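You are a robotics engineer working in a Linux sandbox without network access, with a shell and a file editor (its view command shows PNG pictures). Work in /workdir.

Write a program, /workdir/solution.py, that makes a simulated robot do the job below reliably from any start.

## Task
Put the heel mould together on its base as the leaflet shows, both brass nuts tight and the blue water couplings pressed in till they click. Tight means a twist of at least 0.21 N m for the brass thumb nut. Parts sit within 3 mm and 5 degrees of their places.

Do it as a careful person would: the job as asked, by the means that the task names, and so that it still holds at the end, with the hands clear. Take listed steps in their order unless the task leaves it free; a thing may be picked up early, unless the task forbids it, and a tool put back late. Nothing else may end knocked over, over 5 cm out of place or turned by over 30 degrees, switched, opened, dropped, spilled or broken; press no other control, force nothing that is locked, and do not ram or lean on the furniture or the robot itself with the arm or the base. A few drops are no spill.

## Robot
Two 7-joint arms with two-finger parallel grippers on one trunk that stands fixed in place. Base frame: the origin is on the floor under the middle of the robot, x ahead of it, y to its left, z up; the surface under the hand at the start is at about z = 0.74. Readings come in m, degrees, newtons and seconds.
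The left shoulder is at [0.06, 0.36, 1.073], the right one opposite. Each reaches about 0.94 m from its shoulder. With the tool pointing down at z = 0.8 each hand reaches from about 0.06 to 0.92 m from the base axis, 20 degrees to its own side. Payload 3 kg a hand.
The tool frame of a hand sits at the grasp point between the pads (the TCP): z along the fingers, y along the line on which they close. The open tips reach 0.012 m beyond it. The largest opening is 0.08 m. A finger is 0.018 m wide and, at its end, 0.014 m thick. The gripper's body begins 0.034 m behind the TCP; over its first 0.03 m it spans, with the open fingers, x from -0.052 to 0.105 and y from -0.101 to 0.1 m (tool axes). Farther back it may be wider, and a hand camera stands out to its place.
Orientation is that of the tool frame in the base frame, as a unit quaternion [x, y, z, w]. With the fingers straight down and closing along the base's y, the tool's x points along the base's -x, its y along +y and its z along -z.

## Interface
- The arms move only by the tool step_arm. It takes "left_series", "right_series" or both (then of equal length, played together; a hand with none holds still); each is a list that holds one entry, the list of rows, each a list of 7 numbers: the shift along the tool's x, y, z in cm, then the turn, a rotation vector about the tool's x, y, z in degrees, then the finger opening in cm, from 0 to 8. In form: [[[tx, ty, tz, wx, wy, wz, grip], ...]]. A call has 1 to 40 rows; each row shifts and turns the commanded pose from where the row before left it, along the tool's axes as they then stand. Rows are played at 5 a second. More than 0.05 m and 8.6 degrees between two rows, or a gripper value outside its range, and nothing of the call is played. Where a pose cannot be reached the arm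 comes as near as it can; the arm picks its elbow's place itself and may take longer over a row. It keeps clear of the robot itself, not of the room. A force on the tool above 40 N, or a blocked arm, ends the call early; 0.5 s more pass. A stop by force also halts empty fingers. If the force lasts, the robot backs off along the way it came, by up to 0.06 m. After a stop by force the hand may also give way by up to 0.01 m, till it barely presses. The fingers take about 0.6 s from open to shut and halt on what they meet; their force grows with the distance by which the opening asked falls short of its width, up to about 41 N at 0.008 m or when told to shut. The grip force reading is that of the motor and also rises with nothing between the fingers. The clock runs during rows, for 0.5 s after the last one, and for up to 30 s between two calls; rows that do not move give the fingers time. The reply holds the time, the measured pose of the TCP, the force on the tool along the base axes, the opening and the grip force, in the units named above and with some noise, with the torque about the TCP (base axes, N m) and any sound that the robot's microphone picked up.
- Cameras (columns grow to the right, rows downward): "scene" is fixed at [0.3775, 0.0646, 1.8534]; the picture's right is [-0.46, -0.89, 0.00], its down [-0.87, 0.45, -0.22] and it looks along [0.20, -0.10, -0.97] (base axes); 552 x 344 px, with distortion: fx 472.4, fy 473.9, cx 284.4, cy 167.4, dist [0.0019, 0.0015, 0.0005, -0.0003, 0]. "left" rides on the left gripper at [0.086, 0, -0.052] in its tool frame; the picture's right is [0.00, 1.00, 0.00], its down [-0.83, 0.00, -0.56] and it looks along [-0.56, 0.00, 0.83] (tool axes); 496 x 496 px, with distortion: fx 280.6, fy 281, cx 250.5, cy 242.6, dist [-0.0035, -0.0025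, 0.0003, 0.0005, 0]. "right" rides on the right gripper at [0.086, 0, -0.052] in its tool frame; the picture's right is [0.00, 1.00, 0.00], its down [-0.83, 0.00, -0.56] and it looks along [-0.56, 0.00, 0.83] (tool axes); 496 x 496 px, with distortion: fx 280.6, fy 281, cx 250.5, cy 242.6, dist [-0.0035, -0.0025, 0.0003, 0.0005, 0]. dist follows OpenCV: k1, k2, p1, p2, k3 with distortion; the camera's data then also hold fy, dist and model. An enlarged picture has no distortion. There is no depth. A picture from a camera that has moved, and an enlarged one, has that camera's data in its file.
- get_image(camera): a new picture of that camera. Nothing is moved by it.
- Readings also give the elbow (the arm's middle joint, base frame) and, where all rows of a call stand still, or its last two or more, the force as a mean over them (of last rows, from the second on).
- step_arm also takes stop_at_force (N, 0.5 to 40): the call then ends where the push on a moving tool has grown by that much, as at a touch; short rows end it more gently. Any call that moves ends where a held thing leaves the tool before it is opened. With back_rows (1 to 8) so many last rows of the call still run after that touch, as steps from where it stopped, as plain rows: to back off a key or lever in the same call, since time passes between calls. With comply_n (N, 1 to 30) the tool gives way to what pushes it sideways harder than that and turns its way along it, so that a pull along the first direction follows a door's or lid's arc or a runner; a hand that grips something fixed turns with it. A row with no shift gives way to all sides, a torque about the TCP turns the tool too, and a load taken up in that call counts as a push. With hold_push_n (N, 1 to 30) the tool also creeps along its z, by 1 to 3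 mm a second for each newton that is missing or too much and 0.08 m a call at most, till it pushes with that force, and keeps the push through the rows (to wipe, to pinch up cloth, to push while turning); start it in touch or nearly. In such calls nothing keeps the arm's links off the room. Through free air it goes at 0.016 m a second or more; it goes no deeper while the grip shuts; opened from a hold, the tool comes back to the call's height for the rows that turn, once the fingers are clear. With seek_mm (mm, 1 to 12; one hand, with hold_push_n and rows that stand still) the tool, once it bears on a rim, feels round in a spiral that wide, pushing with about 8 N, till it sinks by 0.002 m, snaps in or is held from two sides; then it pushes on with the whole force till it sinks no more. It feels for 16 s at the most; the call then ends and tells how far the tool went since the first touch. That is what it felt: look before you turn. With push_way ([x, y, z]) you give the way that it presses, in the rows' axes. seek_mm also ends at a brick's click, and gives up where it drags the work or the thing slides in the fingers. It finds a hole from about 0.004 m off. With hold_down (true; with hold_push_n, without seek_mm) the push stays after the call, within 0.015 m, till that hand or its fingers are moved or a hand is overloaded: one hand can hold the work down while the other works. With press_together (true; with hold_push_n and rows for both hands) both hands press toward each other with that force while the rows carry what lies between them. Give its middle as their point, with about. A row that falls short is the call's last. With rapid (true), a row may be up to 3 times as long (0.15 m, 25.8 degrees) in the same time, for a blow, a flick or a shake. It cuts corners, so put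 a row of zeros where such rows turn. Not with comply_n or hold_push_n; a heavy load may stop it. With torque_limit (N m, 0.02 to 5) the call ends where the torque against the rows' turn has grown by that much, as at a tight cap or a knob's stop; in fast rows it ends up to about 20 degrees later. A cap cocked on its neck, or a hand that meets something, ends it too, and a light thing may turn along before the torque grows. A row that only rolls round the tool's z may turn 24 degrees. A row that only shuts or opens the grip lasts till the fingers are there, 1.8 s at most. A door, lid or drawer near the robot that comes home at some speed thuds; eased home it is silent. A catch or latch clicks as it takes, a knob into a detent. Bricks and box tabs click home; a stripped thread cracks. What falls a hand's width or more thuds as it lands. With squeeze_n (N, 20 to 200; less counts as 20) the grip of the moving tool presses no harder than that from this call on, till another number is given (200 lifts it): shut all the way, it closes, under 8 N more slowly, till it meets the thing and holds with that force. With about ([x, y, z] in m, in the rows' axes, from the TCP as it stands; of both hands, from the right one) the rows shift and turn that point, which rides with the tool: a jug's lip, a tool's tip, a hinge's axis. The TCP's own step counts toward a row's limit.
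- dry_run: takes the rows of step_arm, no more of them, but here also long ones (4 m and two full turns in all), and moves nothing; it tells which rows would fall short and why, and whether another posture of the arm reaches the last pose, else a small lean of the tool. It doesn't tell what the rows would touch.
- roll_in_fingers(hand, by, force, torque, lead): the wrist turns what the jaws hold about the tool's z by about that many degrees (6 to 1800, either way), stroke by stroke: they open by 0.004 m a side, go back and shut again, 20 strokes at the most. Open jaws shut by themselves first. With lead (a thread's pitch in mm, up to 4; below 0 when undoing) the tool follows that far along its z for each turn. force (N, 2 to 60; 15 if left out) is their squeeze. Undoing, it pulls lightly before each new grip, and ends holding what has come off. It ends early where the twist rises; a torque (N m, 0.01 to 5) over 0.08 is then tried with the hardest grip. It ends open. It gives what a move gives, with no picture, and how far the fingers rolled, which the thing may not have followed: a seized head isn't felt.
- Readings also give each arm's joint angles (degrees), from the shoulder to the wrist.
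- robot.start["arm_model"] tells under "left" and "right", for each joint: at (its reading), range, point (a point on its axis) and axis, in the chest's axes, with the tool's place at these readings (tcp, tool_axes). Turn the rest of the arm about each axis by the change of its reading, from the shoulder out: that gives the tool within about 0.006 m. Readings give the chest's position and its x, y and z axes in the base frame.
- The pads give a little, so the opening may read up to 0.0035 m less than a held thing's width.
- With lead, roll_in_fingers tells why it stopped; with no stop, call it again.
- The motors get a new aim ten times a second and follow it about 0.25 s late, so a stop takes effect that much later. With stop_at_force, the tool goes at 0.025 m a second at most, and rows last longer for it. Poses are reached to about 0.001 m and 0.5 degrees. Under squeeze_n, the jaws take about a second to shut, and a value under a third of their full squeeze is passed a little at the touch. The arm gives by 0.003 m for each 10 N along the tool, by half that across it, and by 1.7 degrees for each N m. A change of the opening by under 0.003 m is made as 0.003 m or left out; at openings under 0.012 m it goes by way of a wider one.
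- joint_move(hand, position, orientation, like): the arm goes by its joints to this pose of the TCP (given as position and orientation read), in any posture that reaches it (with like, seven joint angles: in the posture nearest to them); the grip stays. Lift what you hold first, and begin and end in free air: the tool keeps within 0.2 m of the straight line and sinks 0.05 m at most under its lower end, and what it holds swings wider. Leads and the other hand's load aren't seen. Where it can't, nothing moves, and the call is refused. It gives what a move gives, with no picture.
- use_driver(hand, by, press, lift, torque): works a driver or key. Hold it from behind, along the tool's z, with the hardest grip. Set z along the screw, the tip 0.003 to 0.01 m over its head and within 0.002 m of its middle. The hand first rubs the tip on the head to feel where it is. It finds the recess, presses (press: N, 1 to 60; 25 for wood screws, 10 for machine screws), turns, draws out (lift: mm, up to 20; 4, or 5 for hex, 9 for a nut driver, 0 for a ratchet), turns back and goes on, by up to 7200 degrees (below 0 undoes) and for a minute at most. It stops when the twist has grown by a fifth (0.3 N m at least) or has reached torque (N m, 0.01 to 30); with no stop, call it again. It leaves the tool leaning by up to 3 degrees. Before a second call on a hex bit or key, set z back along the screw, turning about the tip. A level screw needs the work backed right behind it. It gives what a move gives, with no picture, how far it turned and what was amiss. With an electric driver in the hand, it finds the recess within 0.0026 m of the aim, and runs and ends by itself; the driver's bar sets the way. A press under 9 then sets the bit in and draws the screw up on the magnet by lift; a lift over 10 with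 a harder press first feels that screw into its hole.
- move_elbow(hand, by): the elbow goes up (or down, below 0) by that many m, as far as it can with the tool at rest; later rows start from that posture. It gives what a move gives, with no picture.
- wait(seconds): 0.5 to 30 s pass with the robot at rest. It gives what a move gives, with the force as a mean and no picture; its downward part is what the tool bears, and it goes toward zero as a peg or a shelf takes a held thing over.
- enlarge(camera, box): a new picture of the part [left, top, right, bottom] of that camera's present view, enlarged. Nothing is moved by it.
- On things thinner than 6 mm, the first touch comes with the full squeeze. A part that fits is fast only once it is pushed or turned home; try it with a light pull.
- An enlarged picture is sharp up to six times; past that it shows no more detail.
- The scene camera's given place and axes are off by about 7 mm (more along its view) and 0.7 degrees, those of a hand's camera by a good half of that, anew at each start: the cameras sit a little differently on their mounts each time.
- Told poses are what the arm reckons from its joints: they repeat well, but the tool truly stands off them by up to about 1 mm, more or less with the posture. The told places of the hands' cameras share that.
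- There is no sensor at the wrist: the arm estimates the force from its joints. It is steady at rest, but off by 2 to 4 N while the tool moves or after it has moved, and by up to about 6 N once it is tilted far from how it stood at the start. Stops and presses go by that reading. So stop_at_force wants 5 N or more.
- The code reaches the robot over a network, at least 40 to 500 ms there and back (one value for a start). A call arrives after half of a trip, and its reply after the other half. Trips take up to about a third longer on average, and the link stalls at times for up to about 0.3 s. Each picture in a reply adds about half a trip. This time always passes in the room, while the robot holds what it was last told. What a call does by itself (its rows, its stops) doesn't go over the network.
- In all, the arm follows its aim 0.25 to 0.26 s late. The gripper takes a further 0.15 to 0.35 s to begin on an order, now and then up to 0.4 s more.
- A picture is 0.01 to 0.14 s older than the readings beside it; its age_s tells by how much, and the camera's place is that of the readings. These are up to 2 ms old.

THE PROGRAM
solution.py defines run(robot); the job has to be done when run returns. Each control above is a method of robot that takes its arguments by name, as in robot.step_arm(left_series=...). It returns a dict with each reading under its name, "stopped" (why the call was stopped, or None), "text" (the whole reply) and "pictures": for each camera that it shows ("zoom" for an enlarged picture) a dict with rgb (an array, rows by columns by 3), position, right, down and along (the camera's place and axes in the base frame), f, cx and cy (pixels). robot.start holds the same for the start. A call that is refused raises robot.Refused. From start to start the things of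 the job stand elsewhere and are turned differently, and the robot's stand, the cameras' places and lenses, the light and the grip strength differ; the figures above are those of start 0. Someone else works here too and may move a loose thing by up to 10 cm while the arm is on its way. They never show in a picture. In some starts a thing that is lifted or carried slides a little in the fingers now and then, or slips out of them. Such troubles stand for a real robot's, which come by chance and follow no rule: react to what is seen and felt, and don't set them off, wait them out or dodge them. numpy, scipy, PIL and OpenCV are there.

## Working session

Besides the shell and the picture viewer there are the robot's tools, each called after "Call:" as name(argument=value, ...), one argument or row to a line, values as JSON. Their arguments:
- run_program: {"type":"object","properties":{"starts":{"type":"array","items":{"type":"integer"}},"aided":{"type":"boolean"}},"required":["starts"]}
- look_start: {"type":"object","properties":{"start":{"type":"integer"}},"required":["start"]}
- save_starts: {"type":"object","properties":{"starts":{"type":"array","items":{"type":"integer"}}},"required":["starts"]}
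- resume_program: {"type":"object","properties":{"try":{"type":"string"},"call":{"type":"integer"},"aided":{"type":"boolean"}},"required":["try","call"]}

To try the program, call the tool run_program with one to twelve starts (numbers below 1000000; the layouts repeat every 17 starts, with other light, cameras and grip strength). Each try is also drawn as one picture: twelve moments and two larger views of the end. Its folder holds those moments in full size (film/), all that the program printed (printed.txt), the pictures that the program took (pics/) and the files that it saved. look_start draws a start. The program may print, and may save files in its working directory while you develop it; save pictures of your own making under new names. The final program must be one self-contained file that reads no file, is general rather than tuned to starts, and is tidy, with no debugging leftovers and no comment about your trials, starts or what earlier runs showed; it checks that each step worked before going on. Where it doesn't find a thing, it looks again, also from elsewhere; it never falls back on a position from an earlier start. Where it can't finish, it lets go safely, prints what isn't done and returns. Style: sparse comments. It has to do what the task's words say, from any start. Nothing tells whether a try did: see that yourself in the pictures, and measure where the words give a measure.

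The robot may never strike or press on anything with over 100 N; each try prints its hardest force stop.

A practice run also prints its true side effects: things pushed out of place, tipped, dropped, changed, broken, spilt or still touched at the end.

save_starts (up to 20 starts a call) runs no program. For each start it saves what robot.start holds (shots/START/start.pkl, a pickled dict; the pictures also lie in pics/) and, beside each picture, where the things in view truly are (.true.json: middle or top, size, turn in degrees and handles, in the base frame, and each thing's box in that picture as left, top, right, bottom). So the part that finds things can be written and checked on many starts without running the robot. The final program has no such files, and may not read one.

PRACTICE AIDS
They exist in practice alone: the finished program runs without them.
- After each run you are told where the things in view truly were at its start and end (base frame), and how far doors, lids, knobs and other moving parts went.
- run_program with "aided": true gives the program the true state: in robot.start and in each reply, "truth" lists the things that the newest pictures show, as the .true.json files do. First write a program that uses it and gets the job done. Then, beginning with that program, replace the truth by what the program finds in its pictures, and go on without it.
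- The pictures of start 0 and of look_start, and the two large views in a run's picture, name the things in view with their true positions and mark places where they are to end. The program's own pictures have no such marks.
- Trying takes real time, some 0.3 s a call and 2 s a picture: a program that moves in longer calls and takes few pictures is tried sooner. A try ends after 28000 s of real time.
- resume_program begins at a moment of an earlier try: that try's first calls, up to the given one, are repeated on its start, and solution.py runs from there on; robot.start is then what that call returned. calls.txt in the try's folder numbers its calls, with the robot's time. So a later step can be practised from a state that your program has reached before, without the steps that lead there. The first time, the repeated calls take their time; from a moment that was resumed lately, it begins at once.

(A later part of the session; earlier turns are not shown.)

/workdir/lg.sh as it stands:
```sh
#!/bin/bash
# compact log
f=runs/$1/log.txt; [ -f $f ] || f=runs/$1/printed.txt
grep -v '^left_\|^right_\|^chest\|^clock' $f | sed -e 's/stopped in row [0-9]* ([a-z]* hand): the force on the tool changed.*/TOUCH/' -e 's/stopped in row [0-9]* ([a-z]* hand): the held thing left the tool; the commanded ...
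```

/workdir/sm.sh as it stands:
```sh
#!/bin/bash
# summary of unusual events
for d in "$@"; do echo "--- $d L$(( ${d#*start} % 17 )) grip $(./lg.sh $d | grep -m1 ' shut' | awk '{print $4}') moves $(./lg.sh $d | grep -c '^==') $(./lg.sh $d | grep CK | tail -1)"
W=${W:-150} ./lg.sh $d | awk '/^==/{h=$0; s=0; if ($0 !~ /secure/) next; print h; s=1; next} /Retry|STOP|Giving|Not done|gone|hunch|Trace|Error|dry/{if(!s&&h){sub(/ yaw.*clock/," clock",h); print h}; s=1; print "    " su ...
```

Call:
run_program(
  starts=[71,72,73,74,75,76,77,78],
)

```text
start 71: the program crashed; ended at 2844 s after 1117 calls; force stops 0; side effects: none; picture: runs/026_start71/film.png
truly, at the start (base frame, m): mould cover plate middle [0.815, 0.008, 0.748], turned -93.0 degrees; core pin middle [0.561, -0.031, 0.758], turned -137.0 degrees; cavity block middle [0.425, 0.291, 0.766], turned -131.0 degrees; cavity block middle [0.573, 0.119, 0.766], turned -79.0 degrees; brass locking block middle [0.47, 0.126, 0.761], turned 15.0 degrees; seat core middle [0.579, 0.037, 0.748], turned 137.0 degrees; guide pillar middle [0.876, 0.312, 0.792], turned -69.0 degrees; copper sprue bush middle [0.789, 0.21, 0.756], turned 166.0 degrees; core pin middle [0.608, -0.06, 0.758], turned 156.0 degrees; cavity block middle [0.478, -0.019, 0.766], turned -145.0 degrees; cavity block middle [0.58, -0.195, 0.766], turned 133.0 degrees; brass locking block middle [0.749, -0.065, 0.761], turned 14.0 degrees; seat core middle [0.547, -0.096, 0.748], turned 167.0 degrees; guide pillar middle [0.835, -0.255, 0.792], turned -87.0 degrees; copper sprue bush middle [0.841, -0.348, 0.756], turned 107.0 degrees; brass thumb nut middle [0.462, -0.189, 0.749], turned 135.0 degrees
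truly, at the end (base frame, m): mould cover plate middle [0.686, 0.006, 0.831], turned -90.0 degrees; core pin middle [0.685, 0.038, 0.764], turned -124.0 degrees; cavity block middle [0.685, 0.052, 0.786], turned 90.0 degrees; cavity block middle [0.685, -0.041, 0.786], turned -90.0 degrees; brass locking block middle [0.685, 0.073, 0.781], turned 90.0 degrees; seat core middle [0.685, 0.038, 0.815], turned 166.0 degrees; guide pillar middle [0.685, 0.101, 0.794], turned 79.0 degrees; copper sprue bush middle [0.686, 0.038, 0.832], turned 106.0 degrees; core pin middle [0.685, -0.027, 0.764], turned 158.0 degrees; cavity block middle [0.685, 0.023, 0.786], turned -90.0 degrees; cavity block middle [0.685, -0.012, 0.786], turned 90.0 degrees; brass locking block middle [0.685, -0.063, 0.781], turned -90.0 degrees; seat core middle [0.685, -0.026, 0.815], turned 17.0 degrees; guide pillar middle [0.685, -0.09, 0.794], turned 180.0 degrees; copper sprue bush middle [0.686, -0.026, 0.832], turned 77.0 degrees; brass thumb nut middle [0.685, 0.133, 0.845], turned 118.0 degrees
dev time cap

start 72: the program ran to its end; ended at 1539 s after 638 calls; force stops 0; side effects: none; picture: runs/026_start72/film.png
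truly, at the start (base frame, m): mould cover plate middle [0.826, 0.102, 0.748], turned -93.0 degrees; core pin middle [0.699, -0.142, 0.758], turned -66.0 degrees; cavity block middle [0.618, 0.277, 0.766], turned 40.0 degrees; cavity block middle [0.548, 0.067, 0.766], turned -98.0 degrees; brass locking block middle [0.606, 0.116, 0.761], turned -2.0 degrees; seat core middle [0.524, 0.25, 0.748], turned -88.0 degrees; guide pillar middle [0.815, 0.335, 0.792], turned -90.0 degrees; copper sprue bush middle [0.71, 0.375, 0.756], turned 59.0 degrees; core pin middle [0.479, 0.18, 0.758], turned -57.0 degrees; cavity block middle [0.632, -0.173, 0.766], turned 6.0 degrees; cavity block middle [0.564, -0.197, 0.766], turned 10.0 degrees; brass locking block middle [0.577, -0.28, 0.761], turned -117.0 degrees; seat core middle [0.474, -0.102, 0.748], turned 55.0 degrees; guide pillar middle [0.831, -0.218, 0.792], turned -61.0 degrees; copper sprue bush middle [0.738, -0.006, 0.756], turned -17.0 degrees; brass thumb nut middle [0.752, 0.237, 0.749], turned -7.0 degrees
truly, at the end (base frame, m): mould cover plate middle [0.685, 0.054, 0.831], turned -90.0 degrees; core pin middle [0.685, 0.023, 0.764], turned -37.0 degrees; cavity block middle [0.685, 0.102, 0.786], turned 90.0 degrees; cavity block middle [0.685, 0.073, 0.786], turned -90.0 degrees; brass locking block middle [0.685, 0.123, 0.781], turned 90.0 degrees; seat core middle [0.685, 0.022, 0.815], turned -88.0 degrees; guide pillar middle [0.685, 0.151, 0.794], turned 149.0 degrees; copper sprue bush middle [0.685, 0.086, 0.832], turned 88.0 degrees; core pin middle [0.685, 0.087, 0.764], turned -58.0 degrees; cavity block middle [0.685, 0.037, 0.786], turned 90.0 degrees; seat core middle [0.685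, 0.087, 0.815], turned 55.0 degrees; guide pillar middle [0.685, -0.041, 0.794], turned -145.0 degrees; copper sprue bush middle [0.684, 0.022, 0.832], turned 28.0 degrees; brass thumb nut middle [0.685, -0.073, 0.845], turned -27.0 degrees; water coupling middle [0.685, 0.118, 0.846], turned 109.0 degrees; brass thumb nut middle [0.685, 0.183, 0.845], turned -99.0 degrees
The mould is assembled.

start 73: the program ran to its end; ended at 1426 s after 643 calls; force stops 0; side effects: none; picture: runs/026_start73/film.png
truly, at the start (base frame, m): mould cover plate middle [0.772, -0.116, 0.748], turned -87.0 degrees; core pin middle [0.547, -0.097, 0.758], turned 161.0 degrees; cavity block middle [0.487, -0.03, 0.766], turned -82.0 degrees; cavity block middle [0.419, -0.117, 0.766], turned 109.0 degrees; brass locking block middle [0.556, 0.058, 0.761], turned -78.0 degrees; seat core middle [0.454, 0.049, 0.748], turned -152.0 degrees; guide pillar middle [0.695, 0.169, 0.792], turned -90.0 degrees; copper sprue bush middle [0.856, 0.133, 0.756], turned -9.0 degrees; core pin middle [0.678, 0.097, 0.758], turned -26.0 degrees; cavity block middle [0.425, -0.335, 0.766], turned -27.0 degrees; cavity block middle [0.506, -0.339, 0.766], turned -45.0 degrees; brass locking block middle [0.701, -0.292, 0.761], turned 157.0 degrees; seat core middle [0.504, -0.206, 0.748], turned -34.0 degrees; guide pillar middle [0.705, -0.468, 0.792], turned -110.0 degrees; copper sprue bush middle [0.564, -0.338, 0.756], turned 90.0 degrees; brass thumb nut middle [0.79, 0.109, 0.749], turned -74.0 degrees
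truly, at the end (base frame, m): mould cover plate middle [0.635, -0.144, 0.831], turned -90.0 degrees; core pin middle [0.635, -0.113, 0.764], turned 160.0 degrees; cavity block middle [0.635, -0.127, 0.786], turned -90.0 degrees; cavity block middle [0.635, -0.098, 0.786], turned 90.0 degrees; brass locking block middle [0.635, -0.213, 0.781], turned -90.0 degrees; seat core middle [0.635, -0.112, 0.815], turned -152.0 degrees; guide pillar middle [0.635, -0.049, 0.794], turned -75.0 degrees; copper sprue bush middle [0.635, -0.112, 0.833], turned -68.0 degrees; core pin middle [0.635, -0.178, 0.764], turned -56.0 degrees; cavity block middle [0.635, -0.192, 0.786], turned -90.0 degrees; cavity block middle [0.635, -0.163, 0.786], turned 90.0 degrees; seat core middle [0.635, -0.178, 0.815], turned 27.0 degrees; guide pillar middle [0.635, -0.241, 0.794], turned 150.0 degrees; copper sprue bush middle [0.635, -0.177, 0.832], turned -84.0 degrees; brass thumb nut middle [0.635, -0.017, 0.845], turned -148.0 degrees; water coupling middle [0.635, -0.081, 0.846], turned 104.0 degrees
The mould is assembled.

start 74: the program ran to its end; ended at 1417 s after 644 calls; force stops 0; side effects: none; picture: runs/026_start74/film.png
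truly, at the start (base frame, m): mould cover plate middle [0.8, -0.053, 0.748], turned -91.0 degrees; core pin middle [0.575, 0.019, 0.758], turned -110.0 degrees; cavity block middle [0.524, -0.078, 0.766], turned -81.0 degrees; cavity block middle [0.606, 0.18, 0.766], turned -57.0 degrees; brass locking block middle [0.483, 0.133, 0.761], turned 115.0 degrees; seat core middle [0.486, 0.258, 0.748], turned -97.0 degrees; guide pillar middle [0.875, 0.269, 0.792], turned -89.0 degrees; copper sprue bush middle [0.801, 0.24, 0.762], turned -103.0 degrees; core pin middle [0.512, -0.032, 0.758], turned 4.0 degrees; cavity block middle [0.61, -0.278, 0.766], turned -99.0 degrees; cavity block middle [0.724, -0.178, 0.766], turned 105.0 degrees; brass locking block middle [0.74, -0.003, 0.761], turned 175.0 degrees; seat core middle [0.614, -0.192, 0.748], turned 121.0 degrees; guide pillar middle [0.815, -0.291, 0.792], turned -101.0 degrees; copper sprue bush middle [0.6, -0.065, 0.756], turned 31.0 degrees; brass thumb nut middle [0.459, 0.059, 0.749], turned -43.0 degrees
truly, at the end (base frame, m): mould cover plate middle [0.685, 0.005, 0.831], turned -90.0 degrees; core pin middle [0.685, 0.038, 0.764], turned -111.0 degrees; cavity block middle [0.685, 0.052, 0.786], turned 90.0 degrees; cavity block middle [0.685, 0.023, 0.786], turned -90.0 degrees; brass locking block middle [0.685, 0.073, 0.781], turned 90.0 degrees; seat core middle [0.685, 0.038, 0.815], turned -21.0 degrees; guide pillar middle [0.685, 0.101, 0.794], turned -165.0 degrees; copper sprue bush middle [0.685, 0.037, 0.832], turned -172.0 degrees; core pin middle [0.685, -0.027, 0.764], turned -149.0 degrees; cavity block middle [0.685, -0.041, 0.786], turned -90.0 degrees; cavity block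 middle [0.685, -0.012, 0.786], turned 90.0 degrees; brass locking block middle [0.685, -0.063, 0.781], turned 90.0 degrees; seat core middle [0.685, -0.027, 0.815], turned 121.0 degrees; guide pillar middle [0.685, -0.091, 0.794], turned -113.0 degrees; copper sprue bush middle [0.686, -0.027, 0.832], turned 93.0 degrees; brass thumb nut middle [0.685, -0.123, 0.845], turned 42.0 degrees
The mould is assembled.

start 75: the program crashed; ended at 2964 s after 1455 calls; force stops 0; side effects: none; picture: runs/026_start75/film.png
truly, at the start (base frame, m): mould cover plate middle [0.773, -0.176, 0.748], turned -89.0 degrees; core pin middle [0.523, 0.012, 0.758], turned -83.0 degrees; cavity block middle [0.449, -0.073, 0.766], turned 99.0 degrees; cavity block middle [0.368, -0.008, 0.766], turned -8.0 degrees; brass locking block middle [0.891, 0.145, 0.761], turned 94.0 degrees; seat core middle [0.522, 0.124, 0.748], turned -99.0 degrees; guide pillar middle [0.753, 0.182, 0.792], turned -90.0 degrees; copper sprue bush middle [0.694, -0.098, 0.756], turned 60.0 degrees; core pin middle [0.371, -0.208, 0.758], turned -80.0 degrees; cavity block middle [0.536, -0.303, 0.766], turned 145.0 degrees; cavity block middle [0.907, -0.435, 0.766], turned 73.0 degrees; brass locking block middle [0.475, -0.375, 0.761], turned 27.0 degrees; seat core middle [0.504, -0.161, 0.748], turned 16.0 degrees; guide pillar middle [0.81, -0.443, 0.792], turned -91.0 degrees; copper sprue bush middle [0.712, -0.281, 0.756], turned -78.0 degrees; brass thumb nut middle [0.646, 0.057, 0.749], turned -128.0 degrees
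truly, at the end (base frame, m): mould cover plate middle [0.287, -0.124, 0.748], turned 94.0 degrees; core pin middle [0.635, -0.112, 0.764], turned -83.0 degrees; cavity block middle [0.635, -0.098, 0.786], turned 90.0 degrees; cavity block middle [0.635, -0.162, 0.786], turned 90.0 degrees; brass locking block middle [0.922, 0.141, 0.761], turned 92.0 degrees; seat core middle [0.522, 0.124, 0.748], turned -99.0 degrees; guide pillar middle [0.753, 0.182, 0.792], turned -90.0 degrees; copper sprue bush middle [0.452, 0.052, 0.756], turned -103.0 degrees; core pin middle [0.635, -0.177, 0.764], turned -80.0 degrees; cavity block middle [0.635, -0.127, 0.786], turned -90.0 degrees; cavity block middle [0.635, -0.191, 0.786], turned -90.0 degrees; brass locking block middle [0.635, -0.213, 0.781], turned 90.0 degrees; seat core middle [0.504, -0.161, 0.748], turned 16.0 degrees; guide pillar middle [0.81, -0.443, 0.792], turned -91.0 degrees; copper sprue bush middle [0.373, 0.1, 0.756], turned 118.0 degrees; brass thumb nut middle [0.646, 0.057, 0.749], turned -128.0 degrees
  return _methods._mean(a, axis=axis, dtype=dtype,
  ret = ret.dtype.type(ret / rcount)
solution.py:683: RuntimeWarning: invalid value encountered in cast
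  col, row = ((q[..., i] * scale + (self.centre[i] + 0.5)).astype(np.int32) for i in (0, 1))
dev time cap

start 76: the program ran to its end; ended at 2284 s after 1008 calls; force stops 0; side effects: none; picture: runs/026_start76/film.png
truly, at the start (base frame, m): mould cover plate middle [0.776, -0.067, 0.748], turned -88.0 degrees; core pin middle [0.715, -0.076, 0.758], turned 78.0 degrees; cavity block middle [0.399, -0.022, 0.766], turned -62.0 degrees; cavity block middle [0.612, 0.188, 0.766], turned 110.0 degrees; brass locking block middle [0.516, 0.204, 0.761], turned 140.0 degrees; seat core middle [0.316, 0.083, 0.748], turned -2.0 degrees; guide pillar middle [0.831, 0.235, 0.792], turned -93.0 degrees; copper sprue bush middle [0.633, -0.011, 0.762], turned -88.0 degrees; core pin middle [0.703, -0.177, 0.758], turned -59.0 degrees; cavity block middle [0.453, -0.155, 0.766], turned -54.0 degrees; cavity block middle [0.854, -0.359, 0.766], turned -100.0 degrees; brass locking block middle [0.71, -0.253, 0.761], turned 78.0 degrees; seat core middle [0.353, -0.212, 0.748], turned -114.0 degrees; guide pillar middle [0.732, -0.316, 0.792], turned -95.0 degrees; copper sprue bush middle [0.755, -0.395, 0.756], turned 17.0 degrees; brass thumb nut middle [0.494, 0.127, 0.749], turned -131.0 degrees
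truly, at the end (base frame, m): mould cover plate middle [0.636, -0.045, 0.831], turned -90.0 degrees; core pin middle [0.635, -0.077, 0.764], turned -5.0 degrees; cavity block middle [0.635, -0.027, 0.786], turned -90.0 degrees; cavity block middle [0.635, -0.062, 0.786], turned 90.0 degrees; brass locking block middle [0.635, 0.024, 0.781], turned 90.0 degrees; guide pillar middle [0.635, 0.051, 0.794], turned -165.0 degrees; copper sprue bush middle [0.635, -0.078, 0.832], turned 121.0 degrees; core pin middle [0.635, -0.012, 0.764], turned -57.0 degrees; cavity block middle [0.635, -0.091, 0.786], turned -90.0 degrees; cavity block middle [0.635, 0.002, 0.786], turned 90.0 degrees; brass locking block middle [0.635, -0.113, 0.781], turned 90.0 degrees; seat core middle [0.635, -0.077, 0.815], turned -173.0 degrees; guide pillar middle [0.635, -0.141, 0.794], turned -120.0 degrees; copper sprue bush middle [0.636, -0.012, 0.832], turned -15.0 degrees; brass thumb nut middle [0.635, 0.083, 0.845], turned -139.0 degrees; water coupling middle [0.636, 0.019, 0.846], turned 102.0 degrees
The mould is assembled.

start 77: the program ran to its end; ended at 1472 s after 664 calls; force stops 1, the hardest at 40 N; side effects: none; picture: runs/026_start77/film.png
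truly, at the start (base frame, m): mould cover plate middle [0.76, -0.045, 0.748], turned -90.0 degrees; core pin middle [0.793, -0.224, 0.758], turned -67.0 degrees; cavity block middle [0.457, 0.13, 0.766], turned -163.0 degrees; cavity block middle [0.478, -0.173, 0.766], turned 168.0 degrees; brass locking block middle [0.694, 0.07, 0.761], turned -166.0 degrees; seat core middle [0.589, 0.182, 0.748], turned 88.0 degrees; guide pillar middle [0.815, 0.233, 0.792], turned -83.0 degrees; copper sprue bush middle [0.577, 0.098, 0.756], turned -157.0 degrees; core pin middle [0.517, 0.01, 0.758], turned -37.0 degrees; cavity block middle [0.467, -0.074, 0.766], turned 82.0 degrees; cavity block middle [0.916, -0.327, 0.766], turned 40.0 degrees; brass locking block middle [0.555, -0.092, 0.761], turned 101.0 degrees; seat core middle [0.771, -0.377, 0.748], turned 125.0 degrees; guide pillar middle [0.755, -0.298, 0.792], turned -100.0 degrees; copper sprue bush middle [0.37, -0.217, 0.756], turned -71.0 degrees; brass thumb nut middle [0.577, 0.251, 0.749], turned 118.0 degrees
truly, at the end (base frame, m): mould cover plate middle [0.636, -0.044, 0.831], turned -90.0 degrees; core pin middle [0.635, -0.077, 0.764], turned -69.0 degrees; cavity block middle [0.635, 0.002, 0.786], turned 90.0 degrees; cavity block middle [0.635, -0.027, 0.786], turned -90.0 degrees; brass locking block middle [0.635, -0.113, 0.781], turned 90.0 degrees; seat core middle [0.635, -0.077, 0.815], turned -18.0 degrees; guide pillar middle [0.635, 0.051, 0.794], turned -29.0 degrees; copper sprue bush middle [0.636, -0.076, 0.832], turned 99.0 degrees; core pin middle [0.635, -0.013, 0.764], turned -157.0 degrees; cavity block middle [0.635, -0.063, 0.786], turned 90.0 degrees; cavity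 block middle [0.635, -0.092, 0.786], turned -90.0 degrees; brass locking block middle [0.635, 0.023, 0.781], turned 90.0 degrees; seat core middle [0.635, -0.013, 0.815], turned 50.0 degrees; guide pillar middle [0.635, -0.141, 0.794], turned -134.0 degrees; copper sprue bush middle [0.635, -0.012, 0.832], turned 48.0 degrees; brass thumb nut middle [0.635, 0.083, 0.845], turned 146.0 degrees
The mould is assembled.

start 78: the program ran to its end; ended at 1529 s after 696 calls; force stops 0; side effects: none; picture: runs/026_start78/film.png
truly, at the start (base frame, m): mould cover plate middle [0.759, -0.021, 0.748], turned -91.0 degrees; core pin middle [0.608, -0.301, 0.758], turned 5.0 degrees; cavity block middle [0.532, -0.04, 0.766], turned -66.0 degrees; cavity block middle [0.379, 0.2, 0.766], turned 43.0 degrees; brass locking block middle [0.504, -0.146, 0.761], turned -166.0 degrees; seat core middle [0.463, 0.143, 0.748], turned 64.0 degrees; guide pillar middle [0.772, 0.196, 0.792], turned -107.0 degrees; copper sprue bush middle [0.54, 0.069, 0.756], turned -90.0 degrees; core pin middle [0.698, 0.035, 0.758], turned 3.0 degrees; cavity block middle [0.446, -0.197, 0.766], turned -177.0 degrees; cavity block middle [0.756, -0.215, 0.766], turned -84.0 degrees; brass locking block middle [0.381, -0.17, 0.761], turned 166.0 degrees; seat core middle [0.58, -0.373, 0.748], turned -97.0 degrees; guide pillar middle [0.777, -0.317, 0.792], turned -104.0 degrees; copper sprue bush middle [0.766, -0.38, 0.756], turned -12.0 degrees; brass thumb nut middle [0.793, 0.296, 0.749], turned 50.0 degrees
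truly, at the end (base frame, m): mould cover plate middle [0.636, -0.045, 0.831], turned -90.0 degrees; cavity block middle [0.635, -0.027, 0.786], turned -90.0 degrees; cavity block middle [0.635, 0.002, 0.786], turned 90.0 degrees; seat core middle [0.635, -0.013, 0.815], turned -143.0 degrees; guide pillar middle [0.635, 0.051, 0.794], turned -171.0 degrees; copper sprue bush middle [0.636, -0.078, 0.832], turned -29.0 degrees; core pin middle [0.635, -0.077, 0.764], turned 1.0 degrees; cavity block middle [0.635, -0.092, 0.786], turned -90.0 degrees; cavity block middle [0.635, -0.063, 0.786], turned 90.0 degrees; seat core middle [0.635, -0.077, 0.815], turned 151.0 degrees; guide pillar middle [0.635, -0.141, 0.794], turned -125.0 degrees; copper sprue bush middle [0.636, -0.013, 0.832], turned -42.0 degrees; brass thumb nut middle [0.635, 0.083, 0.845], turned -28.0 degrees; water coupling middle [0.636, 0.018, 0.846], turned 128.0 degrees; brass thumb nut middle [0.635, -0.173, 0.845], turned -64.0 degrees; water coupling middle [0.636, -0.109, 0.846], turned 138.0 degrees
The mould is assembled.
```

```bash
cd /workdir; N=40 ./sm.sh 026_start7{1,2,3,4,5,6,7,8}
```

```text
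--- 026_start71 L3 grip 28.8 moves 53 CK ck_2843.0.pkl real 2889
== cavity block [0.425 0.29 0.766] to cavity block at +47 mm left 2.42 clock 606.9
     STOP SLIP 0.04 [0.548 0.177 0.875] 
    Retrying: the cavity block slipped out
    hunch cavity block [0.554 0.086 0.752] 0.41
== cavity block [0.55 0.08 0.755] to [0.459 0.001 0.744] right 5.35 clock 805.6
    Retrying: the cavity block is not where it was
== cavity block [0.552 0.083 0.754] to [0.424 0.013 0.755] right 7.46 clock 853.0
    Retrying: the cavity block is not where it was
     dry right hand would fall short: row 1 (row 1: joint 1, 2 at its end (1 is at the shoulder); short by 0.012 m and 0.0 degrees; an
    hunch cavity block [0.552 0.084 0.752] 1.24
== cavity block [0.391 0.031 0.755] to cavity block at +47 mm left 5.58 clock 1126.3
     dry left hand would fall short: row 6, 7, 8 (row 6: the arm would meet the robot's body; short by 0.002 m and 12.0 degrees; anoth
     dry left hand would fall short: row 7, 8, 9 (row 7: the arm would meet the robot's body; short by 0.006 m and 12.0 degrees; anoth
     dry left hand would fall short: row 6, 7, 8, 9 (row 6: the arm would meet the robot's body; short by 0.001 m and 4.0 degrees; ano
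     dry left hand would fall short: row 7, 8, 9, 10 (row 7: the arm would meet the robot's body; short by 0.0 m and 3.0 degrees; anot
    Retrying: the left hand finds no way
== seat core [0.58 0.037 0.749] to seat core at +32 mm left 0.29 clock 1353.5
    Retrying: the seat core lies otherwise than thought
== guide pillar [0.873 0.31 0.804] to guide pillar at +96 mm left 1.04 clock 1496.3
    Retrying: the guide pillar lies otherwise than thought
== guide pillar [0.875 0.313 0.801] to guide pillar at +96 mm left 1.26 clock 1508.7
    Retrying: the guide pillar lies otherwise than thought
== guide pillar [0.876 0.311 0.795] to guide pillar at +96 mm left 1.29 clock 1514.7
    Retrying: the guide pillar lies otherwise than thought
== guide pillar [0.873 0.31 0.795] to guide pillar at +96 mm left 1.29 clock 1522.8
    Retrying: the guide pillar lies otherwise than thought
== guide pillar [0.877 0.311 0.795] to guide pillar at +96 mm left 1.47 clock 1530.9
    Retrying: the guide pillar lies otherwise than thought
== guide pillar [0.875 0.31 0.793] to guide pillar at +96 mm left 1.47 clock 1539.6
    Retrying: the guide pillar at +96 mm does not go in
== guide pillar [0.875 0.311 0.793] to guide pillar at +96 mm left 1.63 clock 1690.3
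    Retrying: the guide pillar is not where it was
== guide pillar [0.849 0.238 0.747] to [0.471 0.043 0.747] left 12.79 clock 1707.4
     STOP stopped in row 3 (left hand): the arm was blocked (forearm on something outside); the commanded pose is now the measured one
    Retrying: something is in the way of the guide pillar
== guide pillar [0.849 0.237 0.747] to [0.498 0.003 0.747] left 13.92 clock 1723.8
    Retrying: the guide pillar lies otherwise than thought
== guide pillar [0.45 -0.001 0.746] to guide pillar at +96 mm right 9.64 clock 1773.0
    Retrying: the guide pillar lies otherwise than thought
== guide pillar [0.452 -0.002 0.747] to guide pillar at +96 mm right 9.45 clock 1788.2
--- 026_start72 L4 grip 40.6 moves 25 CK ck_1533.7.pkl real 1727
== secure water coupling at +64 mm 1.43 0
     dry left hand would fall short: row 2, 3, 4 (row 2: joint 5, 6 at its end (1 is at the shoulder); short by 0.005 m and 11.0 degre
--- 026_start73 L5 grip 35.3 moves 25 CK ck_1421.5.pkl real 1607
== sprue bush [0.563 -0.339 0.756] to sprue bush at +32 mm right 0.78 clock 1116.6
     STOP SLIP 0.0 [0.588 -0.26 0.881] heard: thud
    Retrying: the sprue bush slipped out
== sprue bush [0.535 -0.272 0.757] to [0.464 -0.008 0.758] right 8.53 clock 1206.1
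     STOP SLIP 0.0 [0.492 -0.136 0.841] 
    Retrying: the sprue bush slipped out
--- 026_start74 L6 grip 44.4 moves 25 CK ck_1412.2.pkl real 1648
== seat core [0.485 0.258 0.749] to seat core at +32 mm left 1.79 clock 503.2
     STOP SLIP 0.04 [0.486 0.257 0.878] heard: thud
    Retrying: the seat core slipped out
== sprue bush [0.8 0.24 0.763] to sprue bush at +32 mm left 0.54 clock 1156.8
     STOP SLIP 0.0 [0.801 0.239 0.798] 
    Retrying: the sprue bush slipped out
== sprue bush [0.805 0.172 0.756] to [0.46 0.01 0.765] left 8.73 clock 1185.8
     STOP SLIP 0.0 [0.805 0.173 0.889] 
    Retrying: the sprue bush slipped out
--- 026_start75 L7 grip 32.0 moves 26 CK ck_2963.4.pkl real 3084
== cavity block [0.449 -0.073 0.766] to cavity block at -18 mm right 0.84 clock 366.2
     STOP SLIP 0.0 [0.584 -0.137 0.85 ] 
    Retrying: the cavity block slipped out
== cavity block [0.428 -0.063 0.766] to cavity block at +47 mm right 0.91 clock 643.3
     STOP SLIP 0.01 [0.426 -0.063 0.812] 
    Retrying: the cavity block slipped out
== locking block [0.892 0.145 0.761] to [0.476 -0.048 0.74 ] left 9.88 clock 779.6
    Retrying: the grip on the locking block failed
== locking block [0.891 0.144 0.761] to [0.476 -0.048 0.74 ] left 10.92 clock 807.9
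    Retrying: the locking block lies otherwise than thought
== locking block [0.91 0.141 0.764] to [0.476 -0.048 0.74 ] left 13.29 clock 819.1
    Retrying: the locking block lies otherwise than thought
== locking block [0.917 0.142 0.764] to [0.476 -0.048 0.74 ] left 15.19 clock 830.9
    Retrying: the locking block lies otherwise than thought
    Retrying: no grip is found on the locking block
    hunch locking block [0.96 0.14 0.752] 0.54
    hunch locking block [0.922 0.142 0.752] 0.41
    hunch locking block [0.866 0.142 0.752] -0.14
    hunch locking block [0.844 0.186 0.752] -0.7
== locking block [0.922 0.163 0.761] to [0.476 -0.048 0.74 ] left 8.2 clock 1086.3
    Retrying: the locking block is not where it was
    hunch locking block [0.964 0.14 0.752] 0.48
    hunch locking block [0.914 0.144 0.752] 0.33
    hunch locking block [0.84 0.186 0.752] -0.67
     dry left hand would fall short: row 2, 3, 4, 5, 6, 7, 8, 9 (row 2: joint 1 at its end (1 is at the shoulder); short by 0.002 m an
     dry left hand would fall short: row 10, 11 (row 10: joint 1 at its end (1 is at the shoulder); short by 0.011 m and 7.0 degrees; 
     dry left hand would fall short: row 10, 11 (row 10: joint 1 at its end (1 is at the shoulder); short by 0.015 m and 0.0 degrees; 
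     dry left hand would fall short: row 12, 13 (row 12: joint 1 at its end (1 is at the shoulder); short by 0.015 m and 0.0 degrees; 
    hunch locking block [0.984 0.112 0.752] -0.33
    Retrying: no grip is found on the locking block
    hunch locking block [0.962 0.14 0.752] 0.54
    hunch locking block [0.922 0.142 0.752] 0.31
    hunch locking block [0.844 0.184 0.752] -0.7
    hunch locking block [0.942 0.13 0.752] 0.33
== locking block [0.901 0.129 0.767] to [0.396 -0.067 0.767] left 59.36 clock 1501.2
    Retrying: the locking block is not where it was
    hunch locking block [0.96 0.14 0.752] 0.33
    hunch locking block [0.922 0.142 0.752] 0.23
    hunch locking block [0.846 0.186 0.752] -0.59
    hunch locking block [0.988 0.112 0.752] -0.45
--- 026_start76 L8 grip 28.1 moves 46 CK ck_2278.7.pkl real 2400
== pull right 0.08 yaw 0 lean -15 z 16.9 0.05
    gone cavity block [0.612 0.189 0.766] 0.3 0.5 -2.75
    gone water coupling [0.6 0.25 0.748] 0.25 0.01 -7.03
== core pin [0.503 0.024 0.758] to core pin at -32 mm right 1.87 clock 334.8
    Retrying: the core pin at -32 mm is not seen in its place
    gone seat core [0.316 0.082 0.748] 0.2 0.89 -0.34
    gone thumb nut [0.495 0.126 0.749] 0.23 0.66 -2.01
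    gone sprue bush [0.417 0.077 0.757] 0.23 0.53 -3.01
== core pin [0.628 -0.077 0.769] to [0.487 0.033 0.746] right 4.48 clock 408.0
    Retrying: the core pin lies otherwise than thought
    Retrying: no grip is found on the core pin
== core pin [0.628 -0.077 0.769] to [0.487 0.033 0.746] right 5.98 clock 475.8
    Retrying: the core pin lies otherwise than thought
== core pin [0.626 -0.075 0.768] to [0.487 0.011 0.746] right 7.99 clock 514.5
     dry right hand would fall short: row 3, 4, 5, 6, 7, 8 (row 3: joint 5, 6 at its end (1 is at the shoulder); short by 0.008 m and 
     dry right hand would fall short: row 2, 3, 4, 5, 6, 7 (row 2: joint 5, 6 at its end (1 is at the shoulder); short by 0.008 m and 
     dry right hand would fall short: row 4, 5, 6, 7, 8 (row 4: joint 5, 6 at its end (1 is at the shoulder); short by 0.016 m and 22.
     dry right hand would fall short: row 2, 3, 4, 5, 6, 7, 8 (row 2: joint 5, 6 at its end (1 is at the shoulder); short by 0.008 m a
     dry right hand would fall short: row 4, 5, 6, 7, 8, 9 (row 4: joint 5, 6 at its end (1 is at the shoulder); short by 0.016 m and 
    Retrying: the right hand finds no way
== core pin [0.626 -0.077 0.768] to [0.512 0.029 0.746] right 8.31 clock 544.3
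     dry right hand would fall short: row 3, 4, 5, 6, 7, 8 (row 3: joint 5, 6 at its end (1 is at the shoulder); short by 0.001 m and 
     dry right hand would fall short: row 4, 5, 6, 7, 8, 9 (row 4: joint 6, 7 at its end (1 is at the shoulder); short by 0.002 m and 
== core pin [0.489 0.02 0.748] to [0.416 0.193 0.748] left 14.12 clock 632.7
    Retrying: the core pin is not where it was
    gone thumb nut [0.501 0.117 0.749] 0.17 0.43 -5.51
    gone sprue bush [0.389 0.091 0.749] 0.05 0.01 -10.56
    gone cavity block [0.847 0.066 0.771] 0.21 0.94 0.42
    gone seat core [0.324 0.076 0.748] 0.14 0.76 -3.15
    hunch core pin [0.462 -0.114 0.752] -0.18
    hunch core pin [0.45 -0.14 0.752] -0.43
    hunch core pin [0.354 0.064 0.752] -0.63
    hunch core pin [0.428 -0.004 0.752] -0.69
== core pin [0.418 -0.04 0.748] to [0.495 0.01 0.748] left 12.84 clock 829.7
    Retrying: the core pin lies otherwise than thought
== core pin [0.431 -0.04 0.75 ] to [0.391 0.213 0.748] left 16.41 clock 845.3
    Retrying: the core pin is not where it was
== core pin [0.409 -0.045 0.748] to [0.494 0.041 0.748] left 14.4 clock 865.2
    Retrying: the core pin is not where it was
== core pin [0.418 -0.039 0.748] to [0.496 0.01 0.748] left 14.32 clock 892.4
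--- 026_start77 L9 grip 36.6 moves 28 CK ck_1466.3.pkl real 1633
== cavity block [0.467 -0.075 0.766] to cavity block at -18 mm right 0.77 clock 289.8
    Retrying: the cavity block is not where it was
== cavity block [0.916 -0.329 0.766] to cavity block at -47 mm right 6.12 clock 414.2
     dry right hand would fall short: row 1 (row 1: joint 2, 7 at its end (1 is at the shoulder); short by 0.02 m and 0.0 degrees; ano
    Retrying: the move is out of reach
== secure water coupling at +64 mm 3.96 0
     STOP stopped in row 5 (left hand): the force on the tool passed its limit at 40 N (the readings are from after the stop); the com
--- 026_start78 L10 grip 42.1 moves 25 CK ck_1523.3.pkl real 1726
== guide pillar [0.775 -0.317 0.792] to guide pillar at -96 mm right 0.1 clock 660.5
     STOP SLIP 0.0 [0.5 -0.142 0.888] 
    Retrying: the guide pillar slipped out
    hunch guide pillar [0.458 -0.106 0.747] 2.49
== secure water coupling at -64 mm 1.3 0
```

```bash
cd /workdir; W=190 ./lg.sh 026_start71 | awk '/clock 606.9/{p=1} p' | grep -v "^CK\| lower\| host\| shut" | head -150
```

```text
== cavity block [0.425 0.29 0.766] to cavity block at +47 mm left 2.42 yaw 49 lean 20 z 40.8 > yaw -90 lean 20 z 60.9 clock 606.9
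 s028 confirm 0.82 0.99 12.75 0.24 0.02
 STOP SLIP 0.04 [0.548 0.177 0.875] 
Retrying: the cavity block slipped out
 review seat core 0.48 0.7 2.92
 no cavity block [0.547 0.0912 0.766 ] 0 0.17 0.85 -1.44 0.11 0
 no cavity block [0.5537 -0.0886 0.7834] 93 0.54 0.5 0.4 0.0 1
 no cavity block [0.5739 -0.0138 0.767 ] 89 0.18 0.72 -2.93 0.34 1
 no cavity block [0.5739 -0.0138 0.767 ] 89 0.18 0.72 -2.93 0.34 1
 no cavity block [0.565 -0.1348 0.767 ] 89 0.17 0.5 -4.27 0.23 1
 no cavity block [0.5426 -0.0345 0.764 ] 0 0.11 0.42 -8.27 0.32 1
 review seat core 0.44 0.96 5.37
 no cavity block [0.8835 -0.5796 0.766 ] 0 0.31 0.97 2.76 0.32 0
 no cavity block [0.7439 -0.4958 0.766 ] 0 0.23 0.99 1.45 0.35 0
 no cavity block [0.7541 -0.5253 0.766 ] 0 0.24 0.85 0.01 0.37 0
 no cavity block [0.5458 0.0701 0.7659] 0 0.23 0.82 -0.57 0.26 0
 no cavity block [0.5818 -0.4151 0.767 ] 90 0.23 0.58 -3.57 0.05 1
hunch cavity block [0.554 0.086 0.752] 0.41
found cavity block [0.55 0.0805 0.7548] 90 0.43 0.9 3.45 0.21 1
 no cavity block [0.5579 -0.0342 0.766 ] 179 0.24 0.96 0.42 0.3 1
== cavity block [0.55 0.08 0.755] to [0.459 0.001 0.744] right 5.35 yaw -30 lean -15 z 25.7 > yaw -150 lean 61 z 29.8 clock 805.6
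 s029 confirm 0.37 0.99 4.04 2.8 0.22
 identify 0.44 0.94 4.03
Retrying: the cavity block is not where it was
found cavity block [0.5515 0.0828 0.7544] 89 0.43 0.94 4.31 0.04 0
 no cavity block [0.553 0.3245 0.767 ] 89 0.29 0.97 1.95 0.31 0
 no cavity block [0.5594 0.2938 0.766 ] 0 0.23 0.99 1.42 0.45 0
 no cavity block [0.352 0.183 0.766] 179 0.23 0.99 0.98 0.3 0
== cavity block [0.552 0.083 0.754] to [0.424 0.013 0.755] right 7.46 yaw 150 lean 0 z 25.5 > yaw -30 lean 0 z 25.6 clock 853.0
 s030 confirm 0.41 0.73 1.75 3.26 0.6
 identify 0.35 0.84 1.2
Retrying: the cavity block is not where it was
 dry right hand would fall short: row 1 (row 1: joint 1, 2 at its end (1 is at the shoulder); short by 0.012 m and 0.0 degrees; another posture of the arm reaches the last pose)
 dry right hand would fall short: row 1 (row 1: joint 1, 2 at its end (1 is at the shoulder); short by 0.012 m and 0.0 degrees; another posture of the arm reaches the last pose)
 dry right hand would fall short: row 1 (row 1: joint 1, 2 at its end (1 is at the shoulder); short by 0.012 m and 0.0 degrees; another posture of the arm reaches the last pose)
 dry right hand would fall short: row 1 (row 1: joint 1, 2 at its end (1 is at the shoulder); short by 0.012 m and 0.0 degrees; another posture of the arm reaches the last pose)
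 no cavity block [0.3436 -0.0418 0.766 ] 0 0.02 0.98 -2.57 0.33 0
 no cavity block [0.5469 0.0892 0.766 ] 0 0.14 0.81 -2.6 0.11 0
 no cavity block [0.2902 0.0593 0.7545] 89 0.14 0.96 -0.77 0.05 1
 no cavity block [0.5669 -0.1321 0.7854] 90 0.24 0.5 -4.72 0.24 1
 review seat core 0.37 0.95 3.82
 no cavity block [0.8871 -0.5826 0.766 ] 0 0.3 0.97 2.55 0.29 0
 no cavity block [0.8724 -0.5697 0.766 ] 0 0.26 0.98 1.68 0.26 0
 no cavity block [0.7458 -0.4993 0.766 ] 0 0.21 0.99 1.06 0.27 0
 no cavity block [0.7425 -0.4924 0.766 ] 0 0.24 0.93 0.93 0.4 0
 no cavity block [0.5459 0.07 0.7659] 0 0.24 0.83 -0.26 0.26 0
 no cavity block [0.5815 -0.4161 0.767 ] 89 0.23 0.59 -3.56 0.07 1
hunch cavity block [0.552 0.084 0.752] 1.24
 no cavity block [0.5501 0.0804 0.7549] 90 0.39 0.9 2.76 0.22 1
 no cavity block [0.5616 -0.0215 0.766 ] 179 0.29 0.91 0.75 0.34 1
found cavity block [0.5533 0.0789 0.7628] 112 0.79 1.0 11.14 0.13 2
== cavity block [0.553 0.079 0.763] to [0.423 0.014 0.774] left 59.27 yaw -30 lean 8 z 36.2 > yaw -30 lean 8 z 37.5 clock 1054.9
 s031 confirm 0.96 0.99 12.04 0.97 0.44
 identify 0 0 -9
 s032 confirm 0.23 0.76 -0.93 5.43 3.22
 identify 0.91 0.99 13.87
== cavity block [0.391 0.031 0.755] to cavity block at +47 mm left 5.58 yaw 150 lean 60 z 27.0 > yaw -90 lean -30 z 61.3 clock 1126.3
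 dry left hand would fall short: row 6, 7, 8 (row 6: the arm would meet the robot's body; short by 0.002 m and 12.0 degrees; another posture of the arm reaches the last pose)
 dry left hand would fall short: row 7, 8, 9 (row 7: the arm would meet the robot's body; short by 0.006 m and 12.0 degrees; another posture of the arm reaches the last pose)
 dry left hand would fall short: row 6, 7, 8, 9 (row 6: the arm would meet the robot's body; short by 0.001 m and 4.0 degrees; another posture of the arm reaches the last pose)
 dry left hand would fall short: row 7, 8, 9, 10 (row 7: the arm would meet the robot's body; short by 0.0 m and 3.0 degrees; another posture of the arm reaches the last pose)
Retrying: the left hand finds no way
== cavity block [0.391 0.031 0.755] to [0.408 0.02 0.745] right 6.17 yaw 150 lean 30 z 20.7 > yaw 135 lean -40 z 30.7 clock 1126.3
 s033 confirm 0.89 0.99 13.5 0.95 0.02
 identify 0.89 0.99 13.0
 s034 confirm 0.95 0.5 9.54 5.6 0.06
found cavity block [0.4063 0.0223 0.7657] 0 0.65 0.99 10.55 0.0 0
== cavity block [0.406 0.022 0.766] to cavity block at +47 mm left 1.48 yaw 135 lean 0 z 48.3 > yaw -90 lean -0 z 68.6 clock 1202.6
 s035 confirm 0.85 0.99 13.25 1.18 0.41
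 s036 in hand 0.94 [-0.1 -0.4 -0.3] [-0.1 -0.2 -0. ]
 s038 seated [0.87 0.83 0.79] [-0.9 0. 0.1] 0.31 True
== locking block [0.47 0.126 0.761] to locking block at +69 mm left 2.42 yaw -165 lean 0 z 38.0 > yaw -90 lean -0 z 58.2 clock 1254.4
 s039 confirm 0.94 0.99 16.48 0.33 0.06
 s040 in hand 0.96 [0.2 -0.2 -0.3] [-0.1 -0. 0. ]
 s042 seated [0.86 0.8 0.78] [-0.5 -0.4 0.5] 0.43 True
== locking block [0.398 -0.099 0.761] to locking block at -69 mm right 2.72 yaw 179 lean 0 z 38.0 > yaw 90 lean -0 z 58.2 clock 1299.8
 s043 confirm 0.95 0.99 16.95 0.21 0.06
 s044 in hand 0.93 [-0.1 -0.6 -0.3] [-0.3 -0.1 0.2]
 s046 seated [0.91 0.86 0.84] [0.4 0.5 0. ] 0.82 True
== seat core [0.58 0.037 0.749] to seat core at +32 mm left 0.29 yaw 0 lean 0 z 20.0 > yaw 0 lean -0 z 86.1 clock 1353.5
 s047 confirm 0.92 0.95 15.53 2.59 0.02
Retrying: the seat core lies otherwise than thought
== seat core [0.578 0.034 0.748] to seat core at +32 mm left 0.29 yaw -30 lean 0 z 19.6 > yaw 0 lean -0 z 86.1 clock 1366.2
 s048 confirm 0.91 0.95 15.29 0.22 0.01
 s049 in hand 0.93 [0.1 -0.3 0.2] [-0.1 0.1 0. ]
 s051 seated [0.89 0.85 0.82] [-0.5 0.5 -0.8] 0.13 True
== seat core [0.548 -0.096 0.748] to seat core at -32 mm right 0.71 yaw 105 lean 0 z 19.7 > yaw -45 lean 0 z 86.1 clock 1402.4
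 s052 confirm 0.94 0.97 16.22 0.39 0.01
 s053 in hand 0.91 [-1.4 0.6 0.1] [0.1 0. 0. ]
 s055 seated [0.88 0.84 0.8 ] [0.4 0.6 -0.5] 0.3 True
== guide pillar [0.836 -0.255 0.792] to guide pillar at -96 mm right 0.77 yaw 150 lean 0 z 93.3 > yaw 57 lean -0 z 95.5 clock 1450.2
 s056 confirm 0.82 0.92 8.46 0.62 0.3
 s057 in hand 0.86 [-0.4 -0.5 -0.1] [-0.2 0. -0. ]
 s059 seated [0.89 0.85 0.84] [0.4 -0. 0.4] 0.32 True
== guide pillar [0.873 0.31 0.804] to guide pillar at +96 mm left 1.04 yaw -87 lean 0 z 104.9 > yaw -63 lean 0 z 95.6 clock 1496.3
 s060 confirm 0.39 0.74 1.2 6.93 1.77
 identify 0.8 0.92 7.63
Retrying: the guide pillar lies otherwise than thought
== guide pillar [0.875 0.313 0.801] to guide pillar at +96 mm left 1.26 yaw -165 lean 15 z 102.1 > yaw -51 lean 15 z 95.4 clock 1508.7
 s061 confirm 0.69 0.92 7.05 4.5 0.35
 identify 0.86 0.92 8.25
Retrying: the guide pillar lies otherwise than thought
== guide pillar [0.876 0.311 0.795] to guide pillar at +96 mm left 1.29 yaw 0 lean -15 z 96.8 > yaw -81 lean -15 z 95.4 clock 1514.7
 s062 confirm 0.79 0.92 8.1 3.08 0.21
Retrying: the guide pillar lies otherwise than thought
== guide pillar [0.873 0.31 0.795] to guide pillar at +96 mm left 1.29 yaw -165 lean 15 z 81.3 > yaw -66 lean 15 z 80.4 clock 1522.8
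 s063 confirm 0.86 0.92 9.06 4.53 0.34
Retrying: the guide pillar lies otherwise than thought
== guide pillar [0.877 0.311 0.795] to guide pillar at +96 mm left 1.47 yaw 30 lean -20 z 92.9 > yaw -81 lean -20 z 92.4 clock 1530.9
 s064 confirm 0.82 0.92 8.58 2.96 0.55
Retrying: the guide pillar lies otherwise than thought
== guide pillar [0.875 0.31 0.793] to guide pillar at +96 mm left 1.47 yaw -30 lean -20 z 90.3 > yaw -81 lean -20 z 90.9 clock 1539.6
 s065 confirm 0.76 0.92 7.65 0.93 0.18
 identify 0.78 0.92 6.83
 s066 in hand 0.72 [-6.6 -0.1 1.5] [0.2 -15.9 -0.1]
 s068 in hand 0.72 [3.5 -0.4 -1. ] [0.2 3.7 -0. ]
 s070 in hand 0.69 [-0.2 -0.2 -0.1] [0.1 0. -0. ]
Retrying: the guide pillar at +96 mm does not go in
 HEARD heard: thud 1684.3
== guide pillar [0.875 0.311 0.793] to guide pillar at +96 mm left 1.63 yaw -135 lean 25 z 95.6 > yaw -51 lean 25 z 96.7 clock 1690.3
 s072 confirm 0.32 0.08 -5.18 4.25 0.06
 identify 0 0 -9
Retrying: the guide pillar is not where it was
 socket guide pillar [0.875 0.31 0.744] 10.96 0.37 0.4 -2.55
 socket guide pillar [0.764 0.267 0.744] 11.79 0.13 0.5 -3.92
 socket guide pillar [0.836 -0.255 0.744] 0.11 0.0 0.5 -0.0
 socket guide pillar [0.716 -0.26 0.744] 0.11 0.0 0.5 -0.0
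found guide pillar [0.8491 0.2376 0.7472] 89 0.5 0.95 4.81 0.0 0
== guide pillar [0.849 0.238 0.747] to [0.471 0.043 0.747] left 12.79 yaw 34 lean -30 z 16.6 > yaw -116 lean -30 z 16.4 clock 1707.4
 s073 confirm 0.91 0.96 9.87 0.22 0.04
 identify 0.92 0.97 10.17
 STOP stopped in row 3 (left hand): the arm was blocked (forearm on something outside); the commanded pose is now the measured one 0.02 [0.851 0.234 0.773] the left forearm leant on somethin
Retrying: something is in the way of the guide pillar
== guide pillar [0.849 0.237 0.747] to [0.498 0.003 0.747] left 13.92 yaw -146 lean 20 z 16.7 > yaw 4 lean 20 z 16.7 clock 1723.8
 s074 confirm 0.72 0.83 7.05 0.63 1.06
 identify 0.82 0.88 9.02
Retrying: the guide pillar lies otherwise than thought
== guide pillar [0.849 0.237 0.745] to [0.402 -0.003 0.747] left 14.26 yaw -146 lean 20 z 16.3 > yaw 4 lean 20 z 18.1 clock 1734.9
 s075 confirm 0.76 0.86 7.97 0.57 1.04
 identify 0.82 0.87 8.89
 s076 confirm 0.61 0.77 4.93 0.97 0.37
 identify 0.59 0.82 4.97
== guide pillar [0.45 -0.001 0.746] to guide pillar at +96 mm right 9.64 yaw 3 lean 46 z 16.9 > yaw 119 lean -44 z 80.3 clock 1773.0
 s077 confirm 0.68 0.68 4.9 3.31 0.38
 identify 0.75 0.78 6.85
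Retrying: the guide pillar lies otherwise than thought
== guide pillar [0.452 -0.002 0.747] to guide pillar at +96 mm right 9.45 yaw -176 lean 46 z 17.3 > yaw 117 lean -44 z 80.4 clock 1788.2
 s078 confirm 0.66 0.8 5.65 0.48 0.64
 identify 0.64 0.8 5.47
 dry right hand would fall short: row 5, 6 (row 5: joint 1 at its end (1 is at the shoulder); short by 0.019 m and 7.0 degrees; another posture of the arm reaches the last pose)
```

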